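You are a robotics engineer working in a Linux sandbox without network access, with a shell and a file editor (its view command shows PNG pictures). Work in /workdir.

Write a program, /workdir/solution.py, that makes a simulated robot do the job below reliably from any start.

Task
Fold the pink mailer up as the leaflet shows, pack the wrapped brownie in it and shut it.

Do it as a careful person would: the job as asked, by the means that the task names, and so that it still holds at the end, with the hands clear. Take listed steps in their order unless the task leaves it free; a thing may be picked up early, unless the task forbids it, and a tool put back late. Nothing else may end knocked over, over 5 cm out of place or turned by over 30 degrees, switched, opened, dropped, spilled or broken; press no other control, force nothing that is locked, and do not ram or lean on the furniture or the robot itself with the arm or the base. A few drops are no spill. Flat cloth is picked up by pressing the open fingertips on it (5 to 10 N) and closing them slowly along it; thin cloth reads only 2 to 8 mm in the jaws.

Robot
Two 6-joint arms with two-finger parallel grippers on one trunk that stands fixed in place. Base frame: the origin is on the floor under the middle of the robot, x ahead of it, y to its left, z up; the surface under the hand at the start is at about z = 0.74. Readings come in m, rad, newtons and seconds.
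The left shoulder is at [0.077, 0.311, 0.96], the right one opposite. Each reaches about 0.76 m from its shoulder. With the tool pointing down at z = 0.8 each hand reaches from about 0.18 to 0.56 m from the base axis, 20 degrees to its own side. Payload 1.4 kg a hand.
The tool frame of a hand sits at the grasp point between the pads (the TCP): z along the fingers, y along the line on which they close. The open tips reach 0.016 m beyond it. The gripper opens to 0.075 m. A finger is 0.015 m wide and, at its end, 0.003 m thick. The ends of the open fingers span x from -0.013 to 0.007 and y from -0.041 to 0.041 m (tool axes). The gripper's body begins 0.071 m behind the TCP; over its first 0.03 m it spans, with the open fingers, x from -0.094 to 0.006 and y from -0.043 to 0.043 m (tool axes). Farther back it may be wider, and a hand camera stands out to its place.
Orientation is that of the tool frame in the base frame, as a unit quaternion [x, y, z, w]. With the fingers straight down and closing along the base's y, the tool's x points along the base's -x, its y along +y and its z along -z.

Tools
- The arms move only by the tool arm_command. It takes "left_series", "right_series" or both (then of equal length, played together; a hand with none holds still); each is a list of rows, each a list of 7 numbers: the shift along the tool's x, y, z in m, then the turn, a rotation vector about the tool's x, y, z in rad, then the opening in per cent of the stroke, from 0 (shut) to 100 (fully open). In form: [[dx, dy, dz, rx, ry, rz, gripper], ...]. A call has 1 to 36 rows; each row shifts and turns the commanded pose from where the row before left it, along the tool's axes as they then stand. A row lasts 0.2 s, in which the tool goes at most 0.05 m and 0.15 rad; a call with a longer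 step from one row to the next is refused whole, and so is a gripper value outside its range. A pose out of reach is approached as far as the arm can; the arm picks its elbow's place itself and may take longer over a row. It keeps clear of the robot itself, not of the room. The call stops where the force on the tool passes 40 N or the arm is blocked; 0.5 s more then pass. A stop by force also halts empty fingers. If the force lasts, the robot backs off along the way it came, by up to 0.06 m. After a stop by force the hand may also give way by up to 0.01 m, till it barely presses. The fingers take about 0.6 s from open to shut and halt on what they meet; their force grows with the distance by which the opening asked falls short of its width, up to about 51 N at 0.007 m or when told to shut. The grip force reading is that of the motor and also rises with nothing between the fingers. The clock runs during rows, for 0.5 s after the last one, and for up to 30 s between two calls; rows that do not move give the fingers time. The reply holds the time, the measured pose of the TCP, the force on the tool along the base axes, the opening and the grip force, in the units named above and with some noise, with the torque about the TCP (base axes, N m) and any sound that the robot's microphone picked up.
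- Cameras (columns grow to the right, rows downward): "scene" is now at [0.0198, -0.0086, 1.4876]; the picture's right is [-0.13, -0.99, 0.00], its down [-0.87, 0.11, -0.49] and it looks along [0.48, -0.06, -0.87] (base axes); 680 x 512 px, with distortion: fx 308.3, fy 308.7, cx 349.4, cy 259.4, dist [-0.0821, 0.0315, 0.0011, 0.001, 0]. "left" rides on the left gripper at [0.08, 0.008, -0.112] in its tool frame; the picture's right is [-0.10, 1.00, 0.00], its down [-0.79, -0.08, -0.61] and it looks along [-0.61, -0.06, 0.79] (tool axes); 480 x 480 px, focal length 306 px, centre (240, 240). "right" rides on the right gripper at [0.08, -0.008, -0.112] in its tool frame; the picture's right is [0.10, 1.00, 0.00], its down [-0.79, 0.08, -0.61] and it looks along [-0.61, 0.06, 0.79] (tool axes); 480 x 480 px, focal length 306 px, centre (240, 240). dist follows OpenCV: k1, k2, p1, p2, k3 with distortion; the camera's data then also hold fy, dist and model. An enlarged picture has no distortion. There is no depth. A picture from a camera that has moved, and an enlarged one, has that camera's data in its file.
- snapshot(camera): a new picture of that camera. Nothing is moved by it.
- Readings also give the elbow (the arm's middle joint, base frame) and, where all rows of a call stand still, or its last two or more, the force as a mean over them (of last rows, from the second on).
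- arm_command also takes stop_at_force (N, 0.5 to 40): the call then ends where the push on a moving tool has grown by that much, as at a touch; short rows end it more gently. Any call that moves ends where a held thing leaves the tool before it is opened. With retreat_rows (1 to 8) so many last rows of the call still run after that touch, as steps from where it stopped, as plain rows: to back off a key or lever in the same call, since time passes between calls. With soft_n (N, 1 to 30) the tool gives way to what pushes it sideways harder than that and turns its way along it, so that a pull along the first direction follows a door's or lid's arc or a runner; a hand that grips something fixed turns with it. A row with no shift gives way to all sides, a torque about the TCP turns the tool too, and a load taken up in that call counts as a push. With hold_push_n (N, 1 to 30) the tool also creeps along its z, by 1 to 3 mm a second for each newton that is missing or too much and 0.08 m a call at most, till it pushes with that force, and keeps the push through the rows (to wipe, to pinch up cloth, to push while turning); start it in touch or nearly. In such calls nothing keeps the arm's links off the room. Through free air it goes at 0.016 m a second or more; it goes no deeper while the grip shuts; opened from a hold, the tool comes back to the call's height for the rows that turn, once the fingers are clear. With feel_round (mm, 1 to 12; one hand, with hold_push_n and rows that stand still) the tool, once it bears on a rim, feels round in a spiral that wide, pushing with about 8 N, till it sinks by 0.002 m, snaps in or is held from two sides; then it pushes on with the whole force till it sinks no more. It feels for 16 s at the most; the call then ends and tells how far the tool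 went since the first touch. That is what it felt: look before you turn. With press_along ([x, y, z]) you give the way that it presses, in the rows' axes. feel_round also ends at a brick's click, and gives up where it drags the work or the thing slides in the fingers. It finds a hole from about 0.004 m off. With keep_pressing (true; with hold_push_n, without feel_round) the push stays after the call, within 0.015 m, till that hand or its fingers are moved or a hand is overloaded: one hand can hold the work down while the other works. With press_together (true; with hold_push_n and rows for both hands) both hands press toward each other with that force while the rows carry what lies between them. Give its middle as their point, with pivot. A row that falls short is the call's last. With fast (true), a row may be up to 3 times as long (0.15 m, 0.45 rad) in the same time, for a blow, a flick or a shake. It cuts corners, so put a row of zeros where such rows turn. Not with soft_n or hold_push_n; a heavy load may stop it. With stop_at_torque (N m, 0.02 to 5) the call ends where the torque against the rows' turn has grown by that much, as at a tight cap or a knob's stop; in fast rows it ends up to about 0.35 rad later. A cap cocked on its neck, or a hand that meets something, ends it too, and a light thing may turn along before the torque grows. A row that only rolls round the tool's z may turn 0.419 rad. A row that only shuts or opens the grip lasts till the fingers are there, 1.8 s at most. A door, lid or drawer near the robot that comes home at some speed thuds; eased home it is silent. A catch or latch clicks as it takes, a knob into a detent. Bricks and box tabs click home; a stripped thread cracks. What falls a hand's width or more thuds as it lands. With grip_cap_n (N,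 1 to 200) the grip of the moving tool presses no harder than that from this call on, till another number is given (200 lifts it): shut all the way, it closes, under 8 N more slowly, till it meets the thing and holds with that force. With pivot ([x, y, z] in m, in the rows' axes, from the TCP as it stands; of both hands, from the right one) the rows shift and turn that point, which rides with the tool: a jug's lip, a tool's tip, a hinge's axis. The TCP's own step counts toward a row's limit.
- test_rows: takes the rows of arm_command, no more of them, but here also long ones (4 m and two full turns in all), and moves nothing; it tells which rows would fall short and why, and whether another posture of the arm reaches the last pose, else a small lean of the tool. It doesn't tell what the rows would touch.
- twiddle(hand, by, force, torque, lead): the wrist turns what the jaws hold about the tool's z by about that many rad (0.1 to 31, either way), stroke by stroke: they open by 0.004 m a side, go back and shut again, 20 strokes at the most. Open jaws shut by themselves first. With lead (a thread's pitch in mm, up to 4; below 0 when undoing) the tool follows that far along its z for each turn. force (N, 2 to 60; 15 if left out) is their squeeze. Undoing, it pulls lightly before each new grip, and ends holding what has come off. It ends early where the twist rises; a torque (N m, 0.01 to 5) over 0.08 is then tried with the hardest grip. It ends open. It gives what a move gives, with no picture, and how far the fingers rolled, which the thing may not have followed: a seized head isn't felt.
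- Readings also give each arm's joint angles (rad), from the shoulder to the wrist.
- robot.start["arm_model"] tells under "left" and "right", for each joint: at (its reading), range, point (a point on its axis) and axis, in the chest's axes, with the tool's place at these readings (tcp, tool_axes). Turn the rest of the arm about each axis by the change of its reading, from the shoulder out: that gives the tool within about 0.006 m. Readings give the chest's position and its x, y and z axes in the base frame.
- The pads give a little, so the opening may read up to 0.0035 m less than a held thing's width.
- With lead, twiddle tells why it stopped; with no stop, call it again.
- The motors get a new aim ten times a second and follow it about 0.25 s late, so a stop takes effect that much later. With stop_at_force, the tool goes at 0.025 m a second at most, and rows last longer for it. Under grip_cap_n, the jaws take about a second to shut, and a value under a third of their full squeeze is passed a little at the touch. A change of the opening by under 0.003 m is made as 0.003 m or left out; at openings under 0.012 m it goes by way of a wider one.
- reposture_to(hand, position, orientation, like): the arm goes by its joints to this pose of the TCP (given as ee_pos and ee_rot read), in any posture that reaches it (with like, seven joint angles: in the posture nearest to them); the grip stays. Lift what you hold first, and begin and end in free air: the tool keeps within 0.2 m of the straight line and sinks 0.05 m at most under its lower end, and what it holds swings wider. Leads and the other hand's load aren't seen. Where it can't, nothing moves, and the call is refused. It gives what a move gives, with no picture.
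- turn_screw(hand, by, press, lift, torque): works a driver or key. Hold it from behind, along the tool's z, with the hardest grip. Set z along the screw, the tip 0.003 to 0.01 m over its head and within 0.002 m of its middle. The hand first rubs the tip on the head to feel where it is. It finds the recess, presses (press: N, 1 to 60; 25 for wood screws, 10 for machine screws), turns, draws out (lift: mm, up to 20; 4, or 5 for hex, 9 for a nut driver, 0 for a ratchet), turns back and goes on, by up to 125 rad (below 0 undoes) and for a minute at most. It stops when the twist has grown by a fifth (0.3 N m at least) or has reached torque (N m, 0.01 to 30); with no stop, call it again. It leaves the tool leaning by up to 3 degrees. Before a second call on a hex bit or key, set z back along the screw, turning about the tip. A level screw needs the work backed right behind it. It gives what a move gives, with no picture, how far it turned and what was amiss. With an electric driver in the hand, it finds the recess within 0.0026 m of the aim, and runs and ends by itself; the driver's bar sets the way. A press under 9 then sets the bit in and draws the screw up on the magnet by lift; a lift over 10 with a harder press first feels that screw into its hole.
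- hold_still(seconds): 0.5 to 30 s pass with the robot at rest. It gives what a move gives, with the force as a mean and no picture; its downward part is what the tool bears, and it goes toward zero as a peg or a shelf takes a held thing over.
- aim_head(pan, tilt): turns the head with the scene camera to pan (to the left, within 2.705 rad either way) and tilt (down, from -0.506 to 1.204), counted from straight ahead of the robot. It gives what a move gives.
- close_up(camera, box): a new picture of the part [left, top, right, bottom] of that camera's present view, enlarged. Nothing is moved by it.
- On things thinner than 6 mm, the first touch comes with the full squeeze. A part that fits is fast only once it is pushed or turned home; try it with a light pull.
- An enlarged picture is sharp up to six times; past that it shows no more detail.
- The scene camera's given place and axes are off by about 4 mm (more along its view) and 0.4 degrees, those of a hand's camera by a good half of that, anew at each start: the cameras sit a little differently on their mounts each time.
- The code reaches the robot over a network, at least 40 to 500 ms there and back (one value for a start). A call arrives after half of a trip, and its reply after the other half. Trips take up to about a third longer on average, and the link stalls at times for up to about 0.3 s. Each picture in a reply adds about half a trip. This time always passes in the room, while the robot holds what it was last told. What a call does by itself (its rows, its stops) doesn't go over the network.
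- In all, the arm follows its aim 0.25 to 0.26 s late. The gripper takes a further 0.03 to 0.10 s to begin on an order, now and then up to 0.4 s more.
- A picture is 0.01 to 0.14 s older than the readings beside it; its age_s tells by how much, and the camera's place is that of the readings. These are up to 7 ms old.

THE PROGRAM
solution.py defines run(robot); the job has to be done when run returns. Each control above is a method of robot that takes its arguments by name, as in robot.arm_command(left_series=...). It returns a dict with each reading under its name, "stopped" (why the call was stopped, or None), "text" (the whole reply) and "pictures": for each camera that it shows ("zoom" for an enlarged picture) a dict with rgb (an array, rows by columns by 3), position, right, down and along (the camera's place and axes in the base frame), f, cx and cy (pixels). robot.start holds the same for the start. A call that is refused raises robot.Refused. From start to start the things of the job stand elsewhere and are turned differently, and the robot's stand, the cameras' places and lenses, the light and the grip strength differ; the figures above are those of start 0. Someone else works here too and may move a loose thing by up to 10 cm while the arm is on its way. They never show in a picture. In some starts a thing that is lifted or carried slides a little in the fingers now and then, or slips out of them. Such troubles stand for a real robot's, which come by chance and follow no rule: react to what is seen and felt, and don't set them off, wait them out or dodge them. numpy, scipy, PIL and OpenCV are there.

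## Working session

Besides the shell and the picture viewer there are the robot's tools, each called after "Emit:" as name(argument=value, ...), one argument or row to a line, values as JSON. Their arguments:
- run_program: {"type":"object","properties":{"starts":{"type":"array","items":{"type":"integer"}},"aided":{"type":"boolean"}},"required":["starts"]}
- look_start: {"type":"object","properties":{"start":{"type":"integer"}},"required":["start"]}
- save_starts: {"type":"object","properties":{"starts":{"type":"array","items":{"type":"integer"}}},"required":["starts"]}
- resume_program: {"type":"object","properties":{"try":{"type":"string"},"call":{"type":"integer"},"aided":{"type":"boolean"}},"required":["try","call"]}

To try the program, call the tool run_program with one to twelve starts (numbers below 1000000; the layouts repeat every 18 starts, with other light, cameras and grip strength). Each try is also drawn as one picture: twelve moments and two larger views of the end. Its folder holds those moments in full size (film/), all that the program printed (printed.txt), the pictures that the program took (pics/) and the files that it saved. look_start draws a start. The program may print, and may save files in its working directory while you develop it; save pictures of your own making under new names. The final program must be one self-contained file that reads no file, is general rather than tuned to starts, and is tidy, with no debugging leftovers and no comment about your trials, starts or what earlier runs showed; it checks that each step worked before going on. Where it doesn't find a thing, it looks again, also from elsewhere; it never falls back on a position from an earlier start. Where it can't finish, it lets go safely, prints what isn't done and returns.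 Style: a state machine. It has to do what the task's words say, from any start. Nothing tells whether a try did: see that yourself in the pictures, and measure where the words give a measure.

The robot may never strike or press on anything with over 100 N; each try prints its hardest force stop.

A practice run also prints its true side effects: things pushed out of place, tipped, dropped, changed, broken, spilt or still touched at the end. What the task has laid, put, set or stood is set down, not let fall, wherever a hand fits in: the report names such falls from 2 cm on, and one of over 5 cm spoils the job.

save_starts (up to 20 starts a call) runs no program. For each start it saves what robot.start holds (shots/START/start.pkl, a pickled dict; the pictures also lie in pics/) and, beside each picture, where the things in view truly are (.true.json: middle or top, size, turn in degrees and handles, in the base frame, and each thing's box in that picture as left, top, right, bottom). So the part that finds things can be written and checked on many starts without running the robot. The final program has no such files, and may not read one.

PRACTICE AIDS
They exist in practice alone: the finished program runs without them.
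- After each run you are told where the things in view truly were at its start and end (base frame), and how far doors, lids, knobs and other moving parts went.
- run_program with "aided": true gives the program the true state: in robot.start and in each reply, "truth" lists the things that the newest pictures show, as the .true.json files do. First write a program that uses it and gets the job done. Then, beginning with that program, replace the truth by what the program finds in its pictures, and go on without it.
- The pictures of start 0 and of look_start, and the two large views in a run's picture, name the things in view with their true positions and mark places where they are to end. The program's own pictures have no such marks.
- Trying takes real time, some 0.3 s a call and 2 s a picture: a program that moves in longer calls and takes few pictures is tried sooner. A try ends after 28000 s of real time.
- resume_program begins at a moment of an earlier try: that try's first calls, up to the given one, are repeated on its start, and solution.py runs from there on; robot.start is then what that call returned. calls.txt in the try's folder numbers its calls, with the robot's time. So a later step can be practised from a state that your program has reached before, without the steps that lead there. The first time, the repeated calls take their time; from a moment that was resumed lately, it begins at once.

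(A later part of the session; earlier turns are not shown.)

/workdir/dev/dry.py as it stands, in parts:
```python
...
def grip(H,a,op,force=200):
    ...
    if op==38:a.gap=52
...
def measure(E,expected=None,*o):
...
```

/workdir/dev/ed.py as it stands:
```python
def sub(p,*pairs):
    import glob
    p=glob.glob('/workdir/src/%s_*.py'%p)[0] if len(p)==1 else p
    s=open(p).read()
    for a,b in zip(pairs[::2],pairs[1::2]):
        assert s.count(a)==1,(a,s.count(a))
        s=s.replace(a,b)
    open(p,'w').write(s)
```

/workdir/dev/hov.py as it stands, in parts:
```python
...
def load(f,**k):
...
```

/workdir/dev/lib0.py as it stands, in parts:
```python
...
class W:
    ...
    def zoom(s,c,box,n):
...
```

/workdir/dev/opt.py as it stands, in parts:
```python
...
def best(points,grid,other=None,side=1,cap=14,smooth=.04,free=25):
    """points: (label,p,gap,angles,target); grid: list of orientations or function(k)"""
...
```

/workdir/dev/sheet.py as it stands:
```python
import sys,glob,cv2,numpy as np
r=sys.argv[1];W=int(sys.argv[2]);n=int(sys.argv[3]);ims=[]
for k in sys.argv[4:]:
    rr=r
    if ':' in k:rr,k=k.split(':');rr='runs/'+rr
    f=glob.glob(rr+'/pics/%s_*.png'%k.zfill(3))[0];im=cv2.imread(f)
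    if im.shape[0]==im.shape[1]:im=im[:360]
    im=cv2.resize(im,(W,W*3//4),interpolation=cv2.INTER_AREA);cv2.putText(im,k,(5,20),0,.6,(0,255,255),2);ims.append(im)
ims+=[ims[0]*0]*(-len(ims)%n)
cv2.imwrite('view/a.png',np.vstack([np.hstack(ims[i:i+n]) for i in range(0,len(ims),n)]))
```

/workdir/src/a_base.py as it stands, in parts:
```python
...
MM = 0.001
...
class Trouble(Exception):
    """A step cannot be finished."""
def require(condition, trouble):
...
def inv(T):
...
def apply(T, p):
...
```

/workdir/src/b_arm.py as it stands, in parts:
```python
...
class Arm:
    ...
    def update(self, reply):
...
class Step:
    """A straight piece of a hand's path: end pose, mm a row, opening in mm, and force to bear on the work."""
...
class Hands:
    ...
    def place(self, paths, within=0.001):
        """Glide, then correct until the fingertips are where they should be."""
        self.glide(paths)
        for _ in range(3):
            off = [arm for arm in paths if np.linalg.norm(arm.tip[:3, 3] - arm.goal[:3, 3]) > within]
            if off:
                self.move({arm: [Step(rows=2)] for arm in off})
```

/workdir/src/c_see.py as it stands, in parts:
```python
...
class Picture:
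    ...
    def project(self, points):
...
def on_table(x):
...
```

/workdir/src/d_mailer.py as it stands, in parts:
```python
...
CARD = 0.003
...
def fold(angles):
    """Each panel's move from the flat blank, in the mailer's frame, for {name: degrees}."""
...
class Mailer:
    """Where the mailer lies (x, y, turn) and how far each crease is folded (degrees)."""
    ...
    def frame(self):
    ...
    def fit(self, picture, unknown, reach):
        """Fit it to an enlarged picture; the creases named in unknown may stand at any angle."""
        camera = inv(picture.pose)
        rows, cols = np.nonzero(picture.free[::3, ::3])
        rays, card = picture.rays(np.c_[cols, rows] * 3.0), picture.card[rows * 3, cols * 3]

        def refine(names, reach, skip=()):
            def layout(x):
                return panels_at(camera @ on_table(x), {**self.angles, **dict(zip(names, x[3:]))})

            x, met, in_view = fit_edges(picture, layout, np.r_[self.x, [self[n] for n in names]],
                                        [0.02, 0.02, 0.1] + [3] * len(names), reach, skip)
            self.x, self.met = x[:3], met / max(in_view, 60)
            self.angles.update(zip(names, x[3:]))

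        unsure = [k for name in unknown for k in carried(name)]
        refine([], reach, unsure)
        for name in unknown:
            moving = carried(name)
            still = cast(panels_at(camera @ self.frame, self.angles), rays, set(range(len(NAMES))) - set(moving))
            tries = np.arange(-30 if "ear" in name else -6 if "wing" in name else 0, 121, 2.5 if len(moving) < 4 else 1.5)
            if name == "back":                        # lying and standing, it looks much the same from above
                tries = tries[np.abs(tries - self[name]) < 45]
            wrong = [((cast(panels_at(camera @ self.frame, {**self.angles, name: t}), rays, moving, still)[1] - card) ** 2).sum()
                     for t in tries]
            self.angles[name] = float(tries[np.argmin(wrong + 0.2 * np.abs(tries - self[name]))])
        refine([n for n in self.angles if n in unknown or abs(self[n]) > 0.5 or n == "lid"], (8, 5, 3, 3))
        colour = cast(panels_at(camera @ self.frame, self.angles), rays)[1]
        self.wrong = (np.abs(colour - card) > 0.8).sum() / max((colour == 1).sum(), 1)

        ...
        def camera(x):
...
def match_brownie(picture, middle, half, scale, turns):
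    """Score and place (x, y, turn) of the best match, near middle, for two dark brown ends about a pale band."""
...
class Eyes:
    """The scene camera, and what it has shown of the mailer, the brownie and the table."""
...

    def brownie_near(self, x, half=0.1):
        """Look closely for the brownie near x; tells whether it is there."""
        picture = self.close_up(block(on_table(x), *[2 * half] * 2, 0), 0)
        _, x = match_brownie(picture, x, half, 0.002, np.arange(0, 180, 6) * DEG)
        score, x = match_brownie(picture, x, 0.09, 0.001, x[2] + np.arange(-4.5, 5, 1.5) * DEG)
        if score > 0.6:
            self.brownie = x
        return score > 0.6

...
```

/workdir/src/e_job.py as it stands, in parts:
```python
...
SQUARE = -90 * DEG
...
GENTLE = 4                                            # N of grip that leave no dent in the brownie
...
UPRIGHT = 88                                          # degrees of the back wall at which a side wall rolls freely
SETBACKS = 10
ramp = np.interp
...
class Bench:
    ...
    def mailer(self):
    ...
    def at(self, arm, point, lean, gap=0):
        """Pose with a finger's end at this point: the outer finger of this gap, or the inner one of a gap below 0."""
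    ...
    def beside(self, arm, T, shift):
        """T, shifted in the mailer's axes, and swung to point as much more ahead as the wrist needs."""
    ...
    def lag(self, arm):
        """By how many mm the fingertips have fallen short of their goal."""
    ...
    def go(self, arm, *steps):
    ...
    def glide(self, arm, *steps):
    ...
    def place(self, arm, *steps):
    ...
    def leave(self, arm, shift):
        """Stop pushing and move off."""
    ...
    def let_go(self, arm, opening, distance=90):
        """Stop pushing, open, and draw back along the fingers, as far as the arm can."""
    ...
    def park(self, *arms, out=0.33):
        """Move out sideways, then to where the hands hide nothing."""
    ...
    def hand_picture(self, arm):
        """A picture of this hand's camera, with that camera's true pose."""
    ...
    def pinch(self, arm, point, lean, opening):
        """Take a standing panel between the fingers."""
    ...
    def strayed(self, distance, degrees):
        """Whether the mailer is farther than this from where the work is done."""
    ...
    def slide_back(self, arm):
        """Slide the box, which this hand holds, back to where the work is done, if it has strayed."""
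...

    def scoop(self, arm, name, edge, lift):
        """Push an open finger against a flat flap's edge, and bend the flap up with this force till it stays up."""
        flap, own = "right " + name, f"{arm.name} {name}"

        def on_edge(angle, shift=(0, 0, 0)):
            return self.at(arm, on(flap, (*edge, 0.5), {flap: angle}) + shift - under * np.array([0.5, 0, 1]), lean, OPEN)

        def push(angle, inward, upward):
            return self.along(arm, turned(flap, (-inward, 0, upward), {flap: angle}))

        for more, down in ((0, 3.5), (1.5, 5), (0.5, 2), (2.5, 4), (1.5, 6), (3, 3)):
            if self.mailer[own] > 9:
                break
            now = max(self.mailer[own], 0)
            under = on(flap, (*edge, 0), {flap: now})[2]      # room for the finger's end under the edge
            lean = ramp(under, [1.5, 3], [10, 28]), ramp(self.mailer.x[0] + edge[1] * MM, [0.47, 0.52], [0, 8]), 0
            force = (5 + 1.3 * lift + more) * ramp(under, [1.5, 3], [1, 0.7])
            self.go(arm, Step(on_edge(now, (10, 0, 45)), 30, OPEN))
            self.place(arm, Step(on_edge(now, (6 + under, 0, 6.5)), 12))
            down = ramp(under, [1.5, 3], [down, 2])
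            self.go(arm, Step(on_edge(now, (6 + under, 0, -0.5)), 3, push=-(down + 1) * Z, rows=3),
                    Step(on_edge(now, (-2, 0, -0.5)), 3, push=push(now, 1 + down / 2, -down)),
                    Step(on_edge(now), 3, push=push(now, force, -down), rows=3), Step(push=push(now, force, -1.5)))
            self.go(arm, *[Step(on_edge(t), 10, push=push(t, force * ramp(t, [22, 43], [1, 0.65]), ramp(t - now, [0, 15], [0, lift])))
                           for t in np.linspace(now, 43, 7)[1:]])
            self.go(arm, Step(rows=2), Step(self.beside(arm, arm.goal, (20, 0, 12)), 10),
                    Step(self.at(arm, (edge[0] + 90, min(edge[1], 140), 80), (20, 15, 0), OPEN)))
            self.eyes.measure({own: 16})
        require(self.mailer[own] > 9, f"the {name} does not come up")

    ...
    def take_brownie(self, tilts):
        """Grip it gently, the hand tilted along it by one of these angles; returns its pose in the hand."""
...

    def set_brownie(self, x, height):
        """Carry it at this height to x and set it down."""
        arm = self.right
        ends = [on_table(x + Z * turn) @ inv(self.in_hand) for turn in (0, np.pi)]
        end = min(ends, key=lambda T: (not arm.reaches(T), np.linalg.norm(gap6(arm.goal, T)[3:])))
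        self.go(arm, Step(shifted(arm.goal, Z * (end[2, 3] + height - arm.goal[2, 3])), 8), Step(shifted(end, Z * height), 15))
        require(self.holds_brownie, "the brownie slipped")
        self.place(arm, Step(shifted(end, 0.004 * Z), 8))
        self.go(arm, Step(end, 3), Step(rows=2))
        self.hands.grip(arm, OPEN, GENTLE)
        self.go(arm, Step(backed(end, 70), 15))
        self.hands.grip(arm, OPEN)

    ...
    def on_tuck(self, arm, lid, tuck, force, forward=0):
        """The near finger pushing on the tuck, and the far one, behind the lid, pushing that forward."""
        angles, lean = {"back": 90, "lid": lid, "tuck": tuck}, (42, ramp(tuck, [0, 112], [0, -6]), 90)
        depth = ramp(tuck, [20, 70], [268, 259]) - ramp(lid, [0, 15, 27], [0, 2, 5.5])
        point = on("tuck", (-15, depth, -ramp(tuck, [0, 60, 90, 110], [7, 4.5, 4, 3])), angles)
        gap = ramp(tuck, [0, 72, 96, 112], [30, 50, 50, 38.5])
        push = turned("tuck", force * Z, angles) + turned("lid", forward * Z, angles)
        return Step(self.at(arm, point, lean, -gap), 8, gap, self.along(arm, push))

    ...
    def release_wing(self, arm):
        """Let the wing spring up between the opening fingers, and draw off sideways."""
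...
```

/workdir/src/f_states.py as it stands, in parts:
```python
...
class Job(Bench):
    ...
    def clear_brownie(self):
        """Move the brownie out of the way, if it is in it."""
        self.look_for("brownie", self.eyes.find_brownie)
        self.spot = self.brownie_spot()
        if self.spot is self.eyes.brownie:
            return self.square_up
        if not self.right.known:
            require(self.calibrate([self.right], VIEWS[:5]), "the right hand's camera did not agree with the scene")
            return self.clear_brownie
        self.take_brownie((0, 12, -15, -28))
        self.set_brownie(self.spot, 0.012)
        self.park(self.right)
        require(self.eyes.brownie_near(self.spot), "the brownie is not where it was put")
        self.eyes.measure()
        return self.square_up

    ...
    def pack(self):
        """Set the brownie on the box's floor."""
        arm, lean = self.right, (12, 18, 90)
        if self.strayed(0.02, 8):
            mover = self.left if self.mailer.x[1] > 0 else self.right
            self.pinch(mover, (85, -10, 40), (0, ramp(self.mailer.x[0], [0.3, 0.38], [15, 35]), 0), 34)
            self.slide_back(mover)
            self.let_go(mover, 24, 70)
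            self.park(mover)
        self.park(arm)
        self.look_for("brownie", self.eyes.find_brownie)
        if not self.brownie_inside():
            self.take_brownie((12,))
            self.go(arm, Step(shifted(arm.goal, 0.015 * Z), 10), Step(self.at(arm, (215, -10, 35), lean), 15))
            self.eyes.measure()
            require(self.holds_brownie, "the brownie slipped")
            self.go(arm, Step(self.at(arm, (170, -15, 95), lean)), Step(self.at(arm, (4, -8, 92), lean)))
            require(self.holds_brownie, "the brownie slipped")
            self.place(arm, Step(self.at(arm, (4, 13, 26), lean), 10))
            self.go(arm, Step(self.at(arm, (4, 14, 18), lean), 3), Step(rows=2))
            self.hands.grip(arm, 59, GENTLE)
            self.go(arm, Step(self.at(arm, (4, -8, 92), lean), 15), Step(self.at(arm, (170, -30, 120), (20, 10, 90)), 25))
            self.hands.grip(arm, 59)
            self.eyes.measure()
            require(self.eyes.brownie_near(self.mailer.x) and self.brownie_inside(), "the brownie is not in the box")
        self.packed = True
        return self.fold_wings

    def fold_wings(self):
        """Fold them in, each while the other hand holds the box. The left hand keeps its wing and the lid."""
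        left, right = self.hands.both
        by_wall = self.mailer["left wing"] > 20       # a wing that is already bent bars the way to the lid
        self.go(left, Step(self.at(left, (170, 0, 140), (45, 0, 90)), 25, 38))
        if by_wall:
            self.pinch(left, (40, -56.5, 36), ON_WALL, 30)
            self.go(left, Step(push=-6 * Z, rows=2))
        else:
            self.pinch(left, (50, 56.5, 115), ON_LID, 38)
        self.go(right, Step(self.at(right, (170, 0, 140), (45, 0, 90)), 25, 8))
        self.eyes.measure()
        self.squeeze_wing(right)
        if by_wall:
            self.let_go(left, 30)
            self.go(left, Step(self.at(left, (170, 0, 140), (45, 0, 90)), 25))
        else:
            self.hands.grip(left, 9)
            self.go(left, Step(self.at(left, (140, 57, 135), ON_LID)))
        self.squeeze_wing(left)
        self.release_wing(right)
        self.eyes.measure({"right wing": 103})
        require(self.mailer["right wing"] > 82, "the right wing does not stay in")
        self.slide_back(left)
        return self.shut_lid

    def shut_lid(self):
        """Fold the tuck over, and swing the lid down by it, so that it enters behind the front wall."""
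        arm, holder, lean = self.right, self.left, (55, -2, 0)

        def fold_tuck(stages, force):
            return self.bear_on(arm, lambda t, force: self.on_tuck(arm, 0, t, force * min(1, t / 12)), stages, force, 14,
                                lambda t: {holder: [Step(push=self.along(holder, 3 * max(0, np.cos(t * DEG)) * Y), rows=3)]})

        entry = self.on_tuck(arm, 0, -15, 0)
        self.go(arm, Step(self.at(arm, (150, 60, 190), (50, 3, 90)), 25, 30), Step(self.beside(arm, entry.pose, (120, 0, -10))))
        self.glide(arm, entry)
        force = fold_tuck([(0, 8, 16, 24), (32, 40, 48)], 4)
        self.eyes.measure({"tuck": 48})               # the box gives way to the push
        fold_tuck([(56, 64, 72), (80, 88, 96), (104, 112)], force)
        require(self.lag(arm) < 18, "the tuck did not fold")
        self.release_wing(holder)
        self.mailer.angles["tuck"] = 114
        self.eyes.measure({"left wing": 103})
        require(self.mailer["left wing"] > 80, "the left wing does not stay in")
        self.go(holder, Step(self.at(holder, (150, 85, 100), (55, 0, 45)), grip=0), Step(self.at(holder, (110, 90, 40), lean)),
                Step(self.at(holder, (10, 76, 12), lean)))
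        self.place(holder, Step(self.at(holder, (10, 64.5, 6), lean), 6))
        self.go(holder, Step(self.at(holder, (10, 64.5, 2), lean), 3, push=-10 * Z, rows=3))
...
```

```bash
cd /workdir && rm -rf old/src_v3 && cp -r src old/src_v3 && python3 - <<'E'
exec(open('/workdir/dev/ed.py').read())
sub('d','''-30 if "ear" in name else''','''-30 if name.endswith(("ear", "tuck")) else''',
'''    def brownie_near(self''','''    def tuck_hidden(self):
        """Whether the newest picture shows a finger in front of the tuck's edge."""
        tuck = self.mailer.frame @ fold(self.mailer.angles)["tuck"]
        edge = self.zoom.project(apply(tuck, [(u * MM, 0.276, CARD) for u in range(-20, 21)]))
        return cv2.remap(self.zoom.card, np.float32([edge + (0, 20)]), None, cv2.INTER_LINEAR).mean() < 0.6

    def brownie_near(self''')
sub('e','''depth = ramp(tuck, [20, 70], [268, 259])''','''depth = ramp(tuck, [20, 70], [262, 259])''',
'''-ramp(tuck, [0, 60, 90, 110], [7, 4.5, 4, 3])''','''-ramp(tuck, [0, 30, 60, 90, 110], [9, 6, 4.5, 4, 3])''',
'''    def set_brownie(self''','''    def brownie_slide(self):
        """By how many mm the held brownie has slid lengthwise in the fingers, away from the hand's camera."""
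        require(self.holds_brownie, "the brownie slipped")
        picture = self.hand_picture(self.right)
        picture.pose = on_table(np.zeros(3)) @ inv(self.right.tip_from_camera @ self.in_hand)
        score, x = match_brownie(picture, np.zeros(3), 0.11, 0.002, [0])
        return x[0] / MM if score > 0.4 and abs(x[1]) < 0.009 else 0

    def set_brownie(self''',
'''    def scoop(self''','''    def fetch_box(self):
        """Take the open box by a side wall and slide it back, if it has strayed far."""
        if self.strayed(0.02, 8):
            arm = self.left if self.mailer.x[1] > 0 else self.right
            self.pinch(arm, (85, -20, 40), (0, ramp(self.mailer.x[0], [0.3, 0.38], [15, 35]), 0), 34)
            self.slide_back(arm)
            self.let_go(arm, 24, 70)
            self.park(arm)

    def scoop(self''','SETBACKS = 10','SETBACKS = 12')
sub('f','''        self.take_brownie((0, 12, -15, -28))
        self.set_brownie(self.spot, 0.012)
        self.park(self.right)
        require(self.eyes.brownie_near(self.spot), "the brownie is not where it was put")
''','''        for _ in range(2):
            self.take_brownie((0, 12, -15, -28))
            self.set_brownie(self.spot, 0.012)
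            self.park(self.right)
            require(self.eyes.brownie_near(self.spot), "the brownie is not where it was put")
            if np.linalg.norm((self.eyes.brownie - self.spot)[:2]) < 0.022:
                break
''','''        if self.strayed(0.02, 8):
            mover = self.left if self.mailer.x[1] > 0 else self.right
            self.pinch(mover, (85, -10, 40), (0, ramp(self.mailer.x[0], [0.3, 0.38], [15, 35]), 0), 34)
            self.slide_back(mover)
            self.let_go(mover, 24, 70)
            self.park(mover)
''','''        self.fetch_box()
''','''"""Set the brownie on the box's floor."""''','''"""Set the brownie in the middle of the box's floor, where the wings pass it."""''',
'''            require(self.holds_brownie, "the brownie slipped")
            self.place(arm, Step(self.at(arm, (4, 13, 26), lean), 10))
            self.go(arm, Step(self.at(arm, (4, 14, 18), lean), 3), Step(rows=2))
            self.hands.grip(arm, 59, GENTLE)
            self.go(arm, Step(self.at(arm, (4, -8, 92), lean), 15), ''','''            u = 4 + self.brownie_slide()
            self.place(arm, Step(self.at(arm, (u, -8, 92), lean), 10), Step(self.at(arm, (u, 13, 26), lean), 10))
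            u = 4 + self.brownie_slide()
            self.go(arm, Step(self.at(arm, (u, 13, 26), lean), 5), Step(self.at(arm, (u, 14, 18), lean), 3), Step(rows=2))
            self.hands.grip(arm, 59, GENTLE)
            self.go(arm, Step(self.at(arm, (u, -8, 92), lean), 15), ''',
'''        by_wall = self.mailer["left wing"] > 20       # a wing that is already bent bars the way to the lid
''','''        by_wall = self.mailer["left wing"] > 20       # a wing that is already bent bars the way to the lid
        self.fetch_box()
''',
'''        self.slide_back(left)
        return self.shut_lid

    def shut_lid(self):
        """Fold the tuck over, and swing the lid down by it, so that it enters behind the front wall."""
        arm, holder, lean = self.right, self.left, (55, -2, 0)

        def fold_tuck(stages, force):
''','''        self.slide_back(left)
        return self.fold_tuck

    def fold_tuck(self):
        """Fold the tuck over with the right hand, which keeps it there."""
        arm, holder = self.right, self.left

        def push(stages, force):
''','''        entry = self.on_tuck(arm, 0, -15, 0)
        self.go(arm, Step(self.at(arm, (150, 60, 190), (50, 3, 90)), 25, 30), Step(self.beside(arm, entry.pose, (120, 0, -10))))
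        self.glide(arm, entry)
        force = fold_tuck([(0, 8, 16, 24), (32, 40, 48)], 4)
        self.eyes.measure({"tuck": 48})               # the box gives way to the push
        fold_tuck([(56, 64, 72), (80, 88, 96), (104, 112)], force)
        require(self.lag(arm) < 18, "the tuck did not fold")
        self.release_wing(holder)
''','''        for _ in range(3):
            entry = self.on_tuck(arm, 0, min(self.mailer["tuck"], 0) - 18, 0)
            self.go(arm, Step(self.at(arm, (150, 60, 190), (50, 3, 90)), 25, 30), Step(self.beside(arm, entry.pose, (120, 0, -5))))
            self.glide(arm, entry)
            force = push([(0, 8, 16, 24), (32, 40, 48)], 4)
            self.eyes.measure({"tuck": 48})           # the box gives way to the push
            if not self.eyes.tuck_hidden():
                push([(56, 64, 72), (80, 88, 96), (104, 112)], force)
                require(self.lag(arm) < 18, "the tuck did not fold")
                return self.shut_lid
            self.go(holder, Step(rows=2))
            self.leave(arm, (140, 0, 0))
            self.eyes.measure({"tuck": 20})
        raise Trouble("the finger slips over the tuck's edge")

    def shut_lid(self):
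        """Swing the lid down by its folded tuck, so that it enters behind the front wall, and press it home."""
        arm, holder, lean = self.right, self.left, (55, -2, 0)
        self.release_wing(holder)
''')
E
cat > dev/tk3.py <<'E'
exec(open('/workdir/dev/hov.py').read().split("if __name__")[0])
num=lambda f:int(f.split('/')[-1].split('_')[0])
A={'front':89,'back':90,'left wing':172,'right wing':103,'tuck':48}
for s in('left','right'):A.update({s+' front ear':89,s+' back ear':89,s+' outer':90,s+' top':84,s+' inner':96})
L=[]
for r in sorted(glob.glob('runs/11[256]_*')+glob.glob('runs/104_*')):
    z=sorted(glob.glob(r+'/pics/*zoom.png'),key=num)
    if r[-3:] in('103','112'):continue
    L+=[(r,f) for f in {'118':[r+'/pics/%d_zoom.png'%n for n in(485,576)],'123':[r+'/pics/%d_zoom.png'%n for n in(435,564,665,759,856,995)]}.get(r[-3:],[z[-6]])]
for r,f in L:
    p=load(f);best=None
    for dx in(0,.012):
        m=Mailer([.39+dx,0,SQUARE],A);m.fit(p,['tuck'],(24,16,10))
        if best is None or m.met>best.met:best=m
    E=Eyes(None);E.zoom=p;E.mailer=m=best;tuck=m.frame@fold(m.angles)['tuck'];edge=p.project(apply(tuck,[(u*MM,.276,CARD) for u in range(-20,21)]))
    print(r[-3:],num(f),'met %.2f'%m.met,'lid %.0f tuck %.0f'%(m['lid'],m['tuck']),'%.2f'%cv2.remap(p.card,np.float32([edge+(0,20)]),None,1).mean(),E.tuck_hidden())
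E
OMP_NUM_THREADS=1 python3 dev/tk3.py; OMP_NUM_THREADS=1 timeout 300 python3 dev/dry.py 10 -f 2>&1 | tail -6; python3 dev/sheet.py runs/116_start118 380 5 27 51 52 66 117
```

```text
104 389 met 0.77 lid 5 tuck 53 1.00 False
106 404 met 0.75 lid -3 tuck 42 1.00 False
108 396 met 0.63 lid 2 tuck 34 1.00 False
109 397 met 0.66 lid 4 tuck 39 1.00 False
110 441 met 0.68 lid -2 tuck 35 1.00 False
111 400 met 0.67 lid -2 tuck 34 0.35 True
121 393 met 0.74 lid -4 tuck 40 1.00 False
113 398 met 0.77 lid 0 tuck 39 1.00 False
114 398 met 0.77 lid -2 tuck 40 1.00 False
115 372 met 0.53 lid -2 tuck 41 1.00 False
116 402 met 0.46 lid 1 tuck 41 0.24 True
117 413 met 0.66 lid 0 tuck 26 1.00 False
118 485 met 0.51 lid -0 tuck 39 0.15 True
118 576 met 0.60 lid -2 tuck -30 0.00 True
119 447 met 0.65 lid 5 tuck 34 1.00 False
120 450 met 0.56 lid -4 tuck 47 1.00 False
123 435 met 0.70 lid 0 tuck 42 0.44 True
123 564 met 0.73 lid 1 tuck 52 1.00 False
123 665 met 0.72 lid 0 tuck 61 1.00 False
123 759 met 0.74 lid -0 tuck 58 1.00 False
123 856 met 0.72 lid 2 tuck 62 1.00 False
123 995 met 0.72 lid -0 tuck 63 1.00 False
125 400 met 0.71 lid -2 tuck 33 0.17 True
130 394 met 0.72 lid -3 tuck 33 1.00 False
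    self.go(right, Step(self.at(right, (170, 0, 140), (45, 0, 90)), 25, 8))
                ^^^^^^^^^^^^^^^^^^^^
  File "solution.py", line 1321, in brownie_slide
    behind = (arm.goal[:3, 3] - arm.tip[:3, 3]) @ direction
    ^^^^
AttributeError: 'NoneType' object has no attribute 'pose' and no __dict__ for setting new attributes
```

View /workdir/view/a.png

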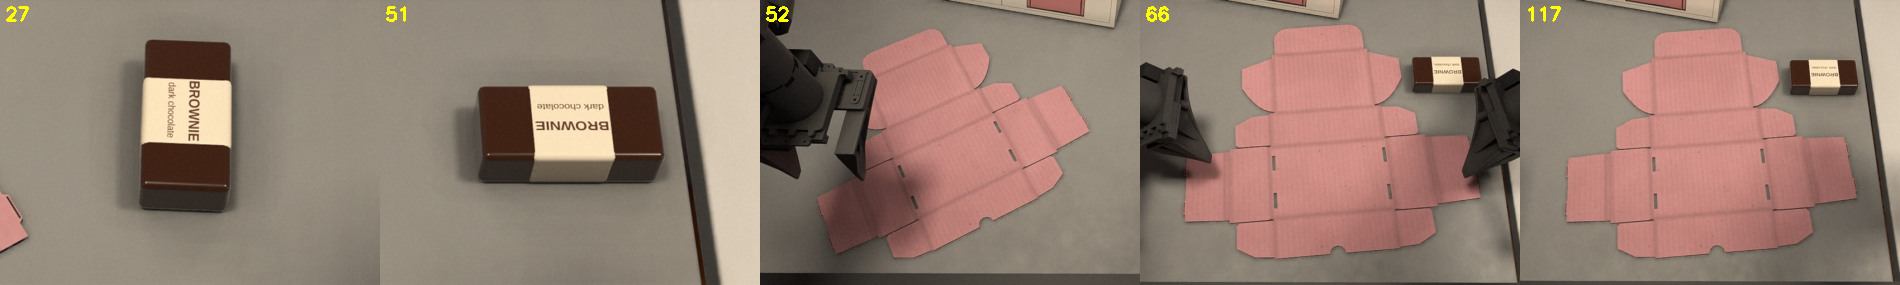

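```bash
cd /workdir && ls && wc -l src/* && cat dev/tk3.py && diff -r old/src_v3 src | head -300
```

```text
__pycache__
aims
dev
old
pics
runs
shots
solution.py
src
start0
state
view
   91 src/a_base.py
  304 src/b_arm.py
  117 src/c_see.py
  387 src/d_mailer.py
  496 src/e_job.py
  492 src/f_states.py
 1887 total
exec(open('/workdir/dev/hov.py').read().split("if __name__")[0])
num=lambda f:int(f.split('/')[-1].split('_')[0])
A={'front':89,'back':90,'left wing':172,'right wing':103,'tuck':48}
for s in('left','right'):A.update({s+' front ear':89,s+' back ear':89,s+' outer':90,s+' top':84,s+' inner':96})
L=[]
for r in sorted(glob.glob('runs/11[256]_*')+glob.glob('runs/104_*')):
    z=sorted(glob.glob(r+'/pics/*zoom.png'),key=num)
    if r[-3:] in('103','112'):continue
    L+=[(r,f) for f in {'118':[r+'/pics/%d_zoom.png'%n for n in(485,576)],'123':[r+'/pics/%d_zoom.png'%n for n in(435,564,665,759,856,995)]}.get(r[-3:],[z[-6]])]
for r,f in L:
    p=load(f);best=None
    for dx in(0,.012):
        m=Mailer([.39+dx,0,SQUARE],A);m.fit(p,['tuck'],(24,16,10))
        if best is None or m.met>best.met:best=m
    E=Eyes(None);E.zoom=p;E.mailer=m=best;tuck=m.frame@fold(m.angles)['tuck'];edge=p.project(apply(tuck,[(u*MM,.276,CARD) for u in range(-20,21)]))
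    print(r[-3:],num(f),'met %.2f'%m.met,'lid %.0f tuck %.0f'%(m['lid'],m['tuck']),'%.2f'%cv2.remap(p.card,np.float32([edge+(0,20)]),None,1).mean(),E.tuck_hidden())
diff -r old/src_v3/d_mailer.py src/d_mailer.py
206c206
<             tries = np.arange(-30 if "ear" in name else -6 if "wing" in name else 0, 121, 2.5 if len(moving) < 4 else 1.5)
---
>             tries = np.arange(-30 if name.endswith(("ear", "tuck")) else -6 if "wing" in name else 0, 121, 2.5 if len(moving) < 4 else 1.5)
352a353,358
> 
>     def tuck_hidden(self):
>         """Whether the newest picture shows a finger in front of the tuck's edge."""
>         tuck = self.mailer.frame @ fold(self.mailer.angles)["tuck"]
>         edge = self.zoom.project(apply(tuck, [(u * MM, 0.276, CARD) for u in range(-20, 21)]))
>         return cv2.remap(self.zoom.card, np.float32([edge + (0, 20)]), None, cv2.INTER_LINEAR).mean() < 0.6
diff -r old/src_v3/e_job.py src/e_job.py
25c25
< SETBACKS = 10
---
> SETBACKS = 12
256a257,265
>     def fetch_box(self):
>         """Take the open box by a side wall and slide it back, if it has strayed far."""
>         if self.strayed(0.02, 8):
>             arm = self.left if self.mailer.x[1] > 0 else self.right
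>             self.pinch(arm, (85, -20, 40), (0, ramp(self.mailer.x[0], [0.3, 0.38], [15, 35]), 0), 34)
>             self.slide_back(arm)
>             self.let_go(arm, 24, 70)
>             self.park(arm)
> 
408a418,425
>     def brownie_slide(self):
>         """By how many mm the held brownie has slid lengthwise in the fingers, away from the hand's camera."""
>         require(self.holds_brownie, "the brownie slipped")
>         picture = self.hand_picture(self.right)
>         picture.pose = on_table(np.zeros(3)) @ inv(self.right.tip_from_camera @ self.in_hand)
>         score, x = match_brownie(picture, np.zeros(3), 0.11, 0.002, [0])
>         return x[0] / MM if score > 0.4 and abs(x[1]) < 0.009 else 0
> 
441,442c458,459
<         depth = ramp(tuck, [20, 70], [268, 259]) - ramp(lid, [0, 15, 27], [0, 2, 5.5])
<         point = on("tuck", (-15, depth, -ramp(tuck, [0, 60, 90, 110], [7, 4.5, 4, 3])), angles)
---
>         depth = ramp(tuck, [20, 70], [262, 259]) - ramp(lid, [0, 15, 27], [0, 2, 5.5])
>         point = on("tuck", (-15, depth, -ramp(tuck, [0, 30, 60, 90, 110], [9, 6, 4.5, 4, 3])), angles)
diff -r old/src_v3/f_states.py src/f_states.py
61,64c61,67
<         self.take_brownie((0, 12, -15, -28))
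<         self.set_brownie(self.spot, 0.012)
<         self.park(self.right)
<         require(self.eyes.brownie_near(self.spot), "the brownie is not where it was put")
---
>         for _ in range(2):
>             self.take_brownie((0, 12, -15, -28))
>             self.set_brownie(self.spot, 0.012)
>             self.park(self.right)
>             require(self.eyes.brownie_near(self.spot), "the brownie is not where it was put")
>             if np.linalg.norm((self.eyes.brownie - self.spot)[:2]) < 0.022:
>                 break
298c301
<         """Set the brownie on the box's floor."""
---
>         """Set the brownie in the middle of the box's floor, where the wings pass it."""
300,305c303
<         if self.strayed(0.02, 8):
<             mover = self.left if self.mailer.x[1] > 0 else self.right
<             self.pinch(mover, (85, -10, 40), (0, ramp(self.mailer.x[0], [0.3, 0.38], [15, 35]), 0), 34)
<             self.slide_back(mover)
<             self.let_go(mover, 24, 70)
<             self.park(mover)
---
>         self.fetch_box()
314,316c312,315
<             require(self.holds_brownie, "the brownie slipped")
<             self.place(arm, Step(self.at(arm, (4, 13, 26), lean), 10))
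<             self.go(arm, Step(self.at(arm, (4, 14, 18), lean), 3), Step(rows=2))
---
>             u = 4 + self.brownie_slide()
>             self.place(arm, Step(self.at(arm, (u, -8, 92), lean), 10), Step(self.at(arm, (u, 13, 26), lean), 10))
>             u = 4 + self.brownie_slide()
>             self.go(arm, Step(self.at(arm, (u, 13, 26), lean), 5), Step(self.at(arm, (u, 14, 18), lean), 3), Step(rows=2))
318c317
<             self.go(arm, Step(self.at(arm, (4, -8, 92), lean), 15), Step(self.at(arm, (170, -30, 120), (20, 10, 90)), 25))
---
>             self.go(arm, Step(self.at(arm, (u, -8, 92), lean), 15), Step(self.at(arm, (170, -30, 120), (20, 10, 90)), 25))
328a328
>         self.fetch_box()
349c349
<         return self.shut_lid
---
>         return self.fold_tuck
351,353c351,353
<     def shut_lid(self):
<         """Fold the tuck over, and swing the lid down by it, so that it enters behind the front wall."""
<         arm, holder, lean = self.right, self.left, (55, -2, 0)
---
>     def fold_tuck(self):
>         """Fold the tuck over with the right hand, which keeps it there."""
>         arm, holder = self.right, self.left
355c355
<         def fold_tuck(stages, force):
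---
>         def push(stages, force):
359,365c359,376
<         entry = self.on_tuck(arm, 0, -15, 0)
<         self.go(arm, Step(self.at(arm, (150, 60, 190), (50, 3, 90)), 25, 30), Step(self.beside(arm, entry.pose, (120, 0, -10))))
<         self.glide(arm, entry)
<         force = fold_tuck([(0, 8, 16, 24), (32, 40, 48)], 4)
<         self.eyes.measure({"tuck": 48})               # the box gives way to the push
<         fold_tuck([(56, 64, 72), (80, 88, 96), (104, 112)], force)
<         require(self.lag(arm) < 18, "the tuck did not fold")
---
>         for _ in range(3):
>             entry = self.on_tuck(arm, 0, min(self.mailer["tuck"], 0) - 18, 0)
>             self.go(arm, Step(self.at(arm, (150, 60, 190), (50, 3, 90)), 25, 30), Step(self.beside(arm, entry.pose, (120, 0, -5))))
>             self.glide(arm, entry)
>             force = push([(0, 8, 16, 24), (32, 40, 48)], 4)
>             self.eyes.measure({"tuck": 48})           # the box gives way to the push
>             if not self.eyes.tuck_hidden():
>                 push([(56, 64, 72), (80, 88, 96), (104, 112)], force)
>                 require(self.lag(arm) < 18, "the tuck did not fold")
>                 return self.shut_lid
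>             self.go(holder, Step(rows=2))
>             self.leave(arm, (140, 0, 0))
>             self.eyes.measure({"tuck": 20})
>         raise Trouble("the finger slips over the tuck's edge")
> 
>     def shut_lid(self):
>         """Swing the lid down by its folded tuck, so that it enters behind the front wall, and press it home."""
>         arm, holder, lean = self.right, self.left, (55, -2, 0)
```

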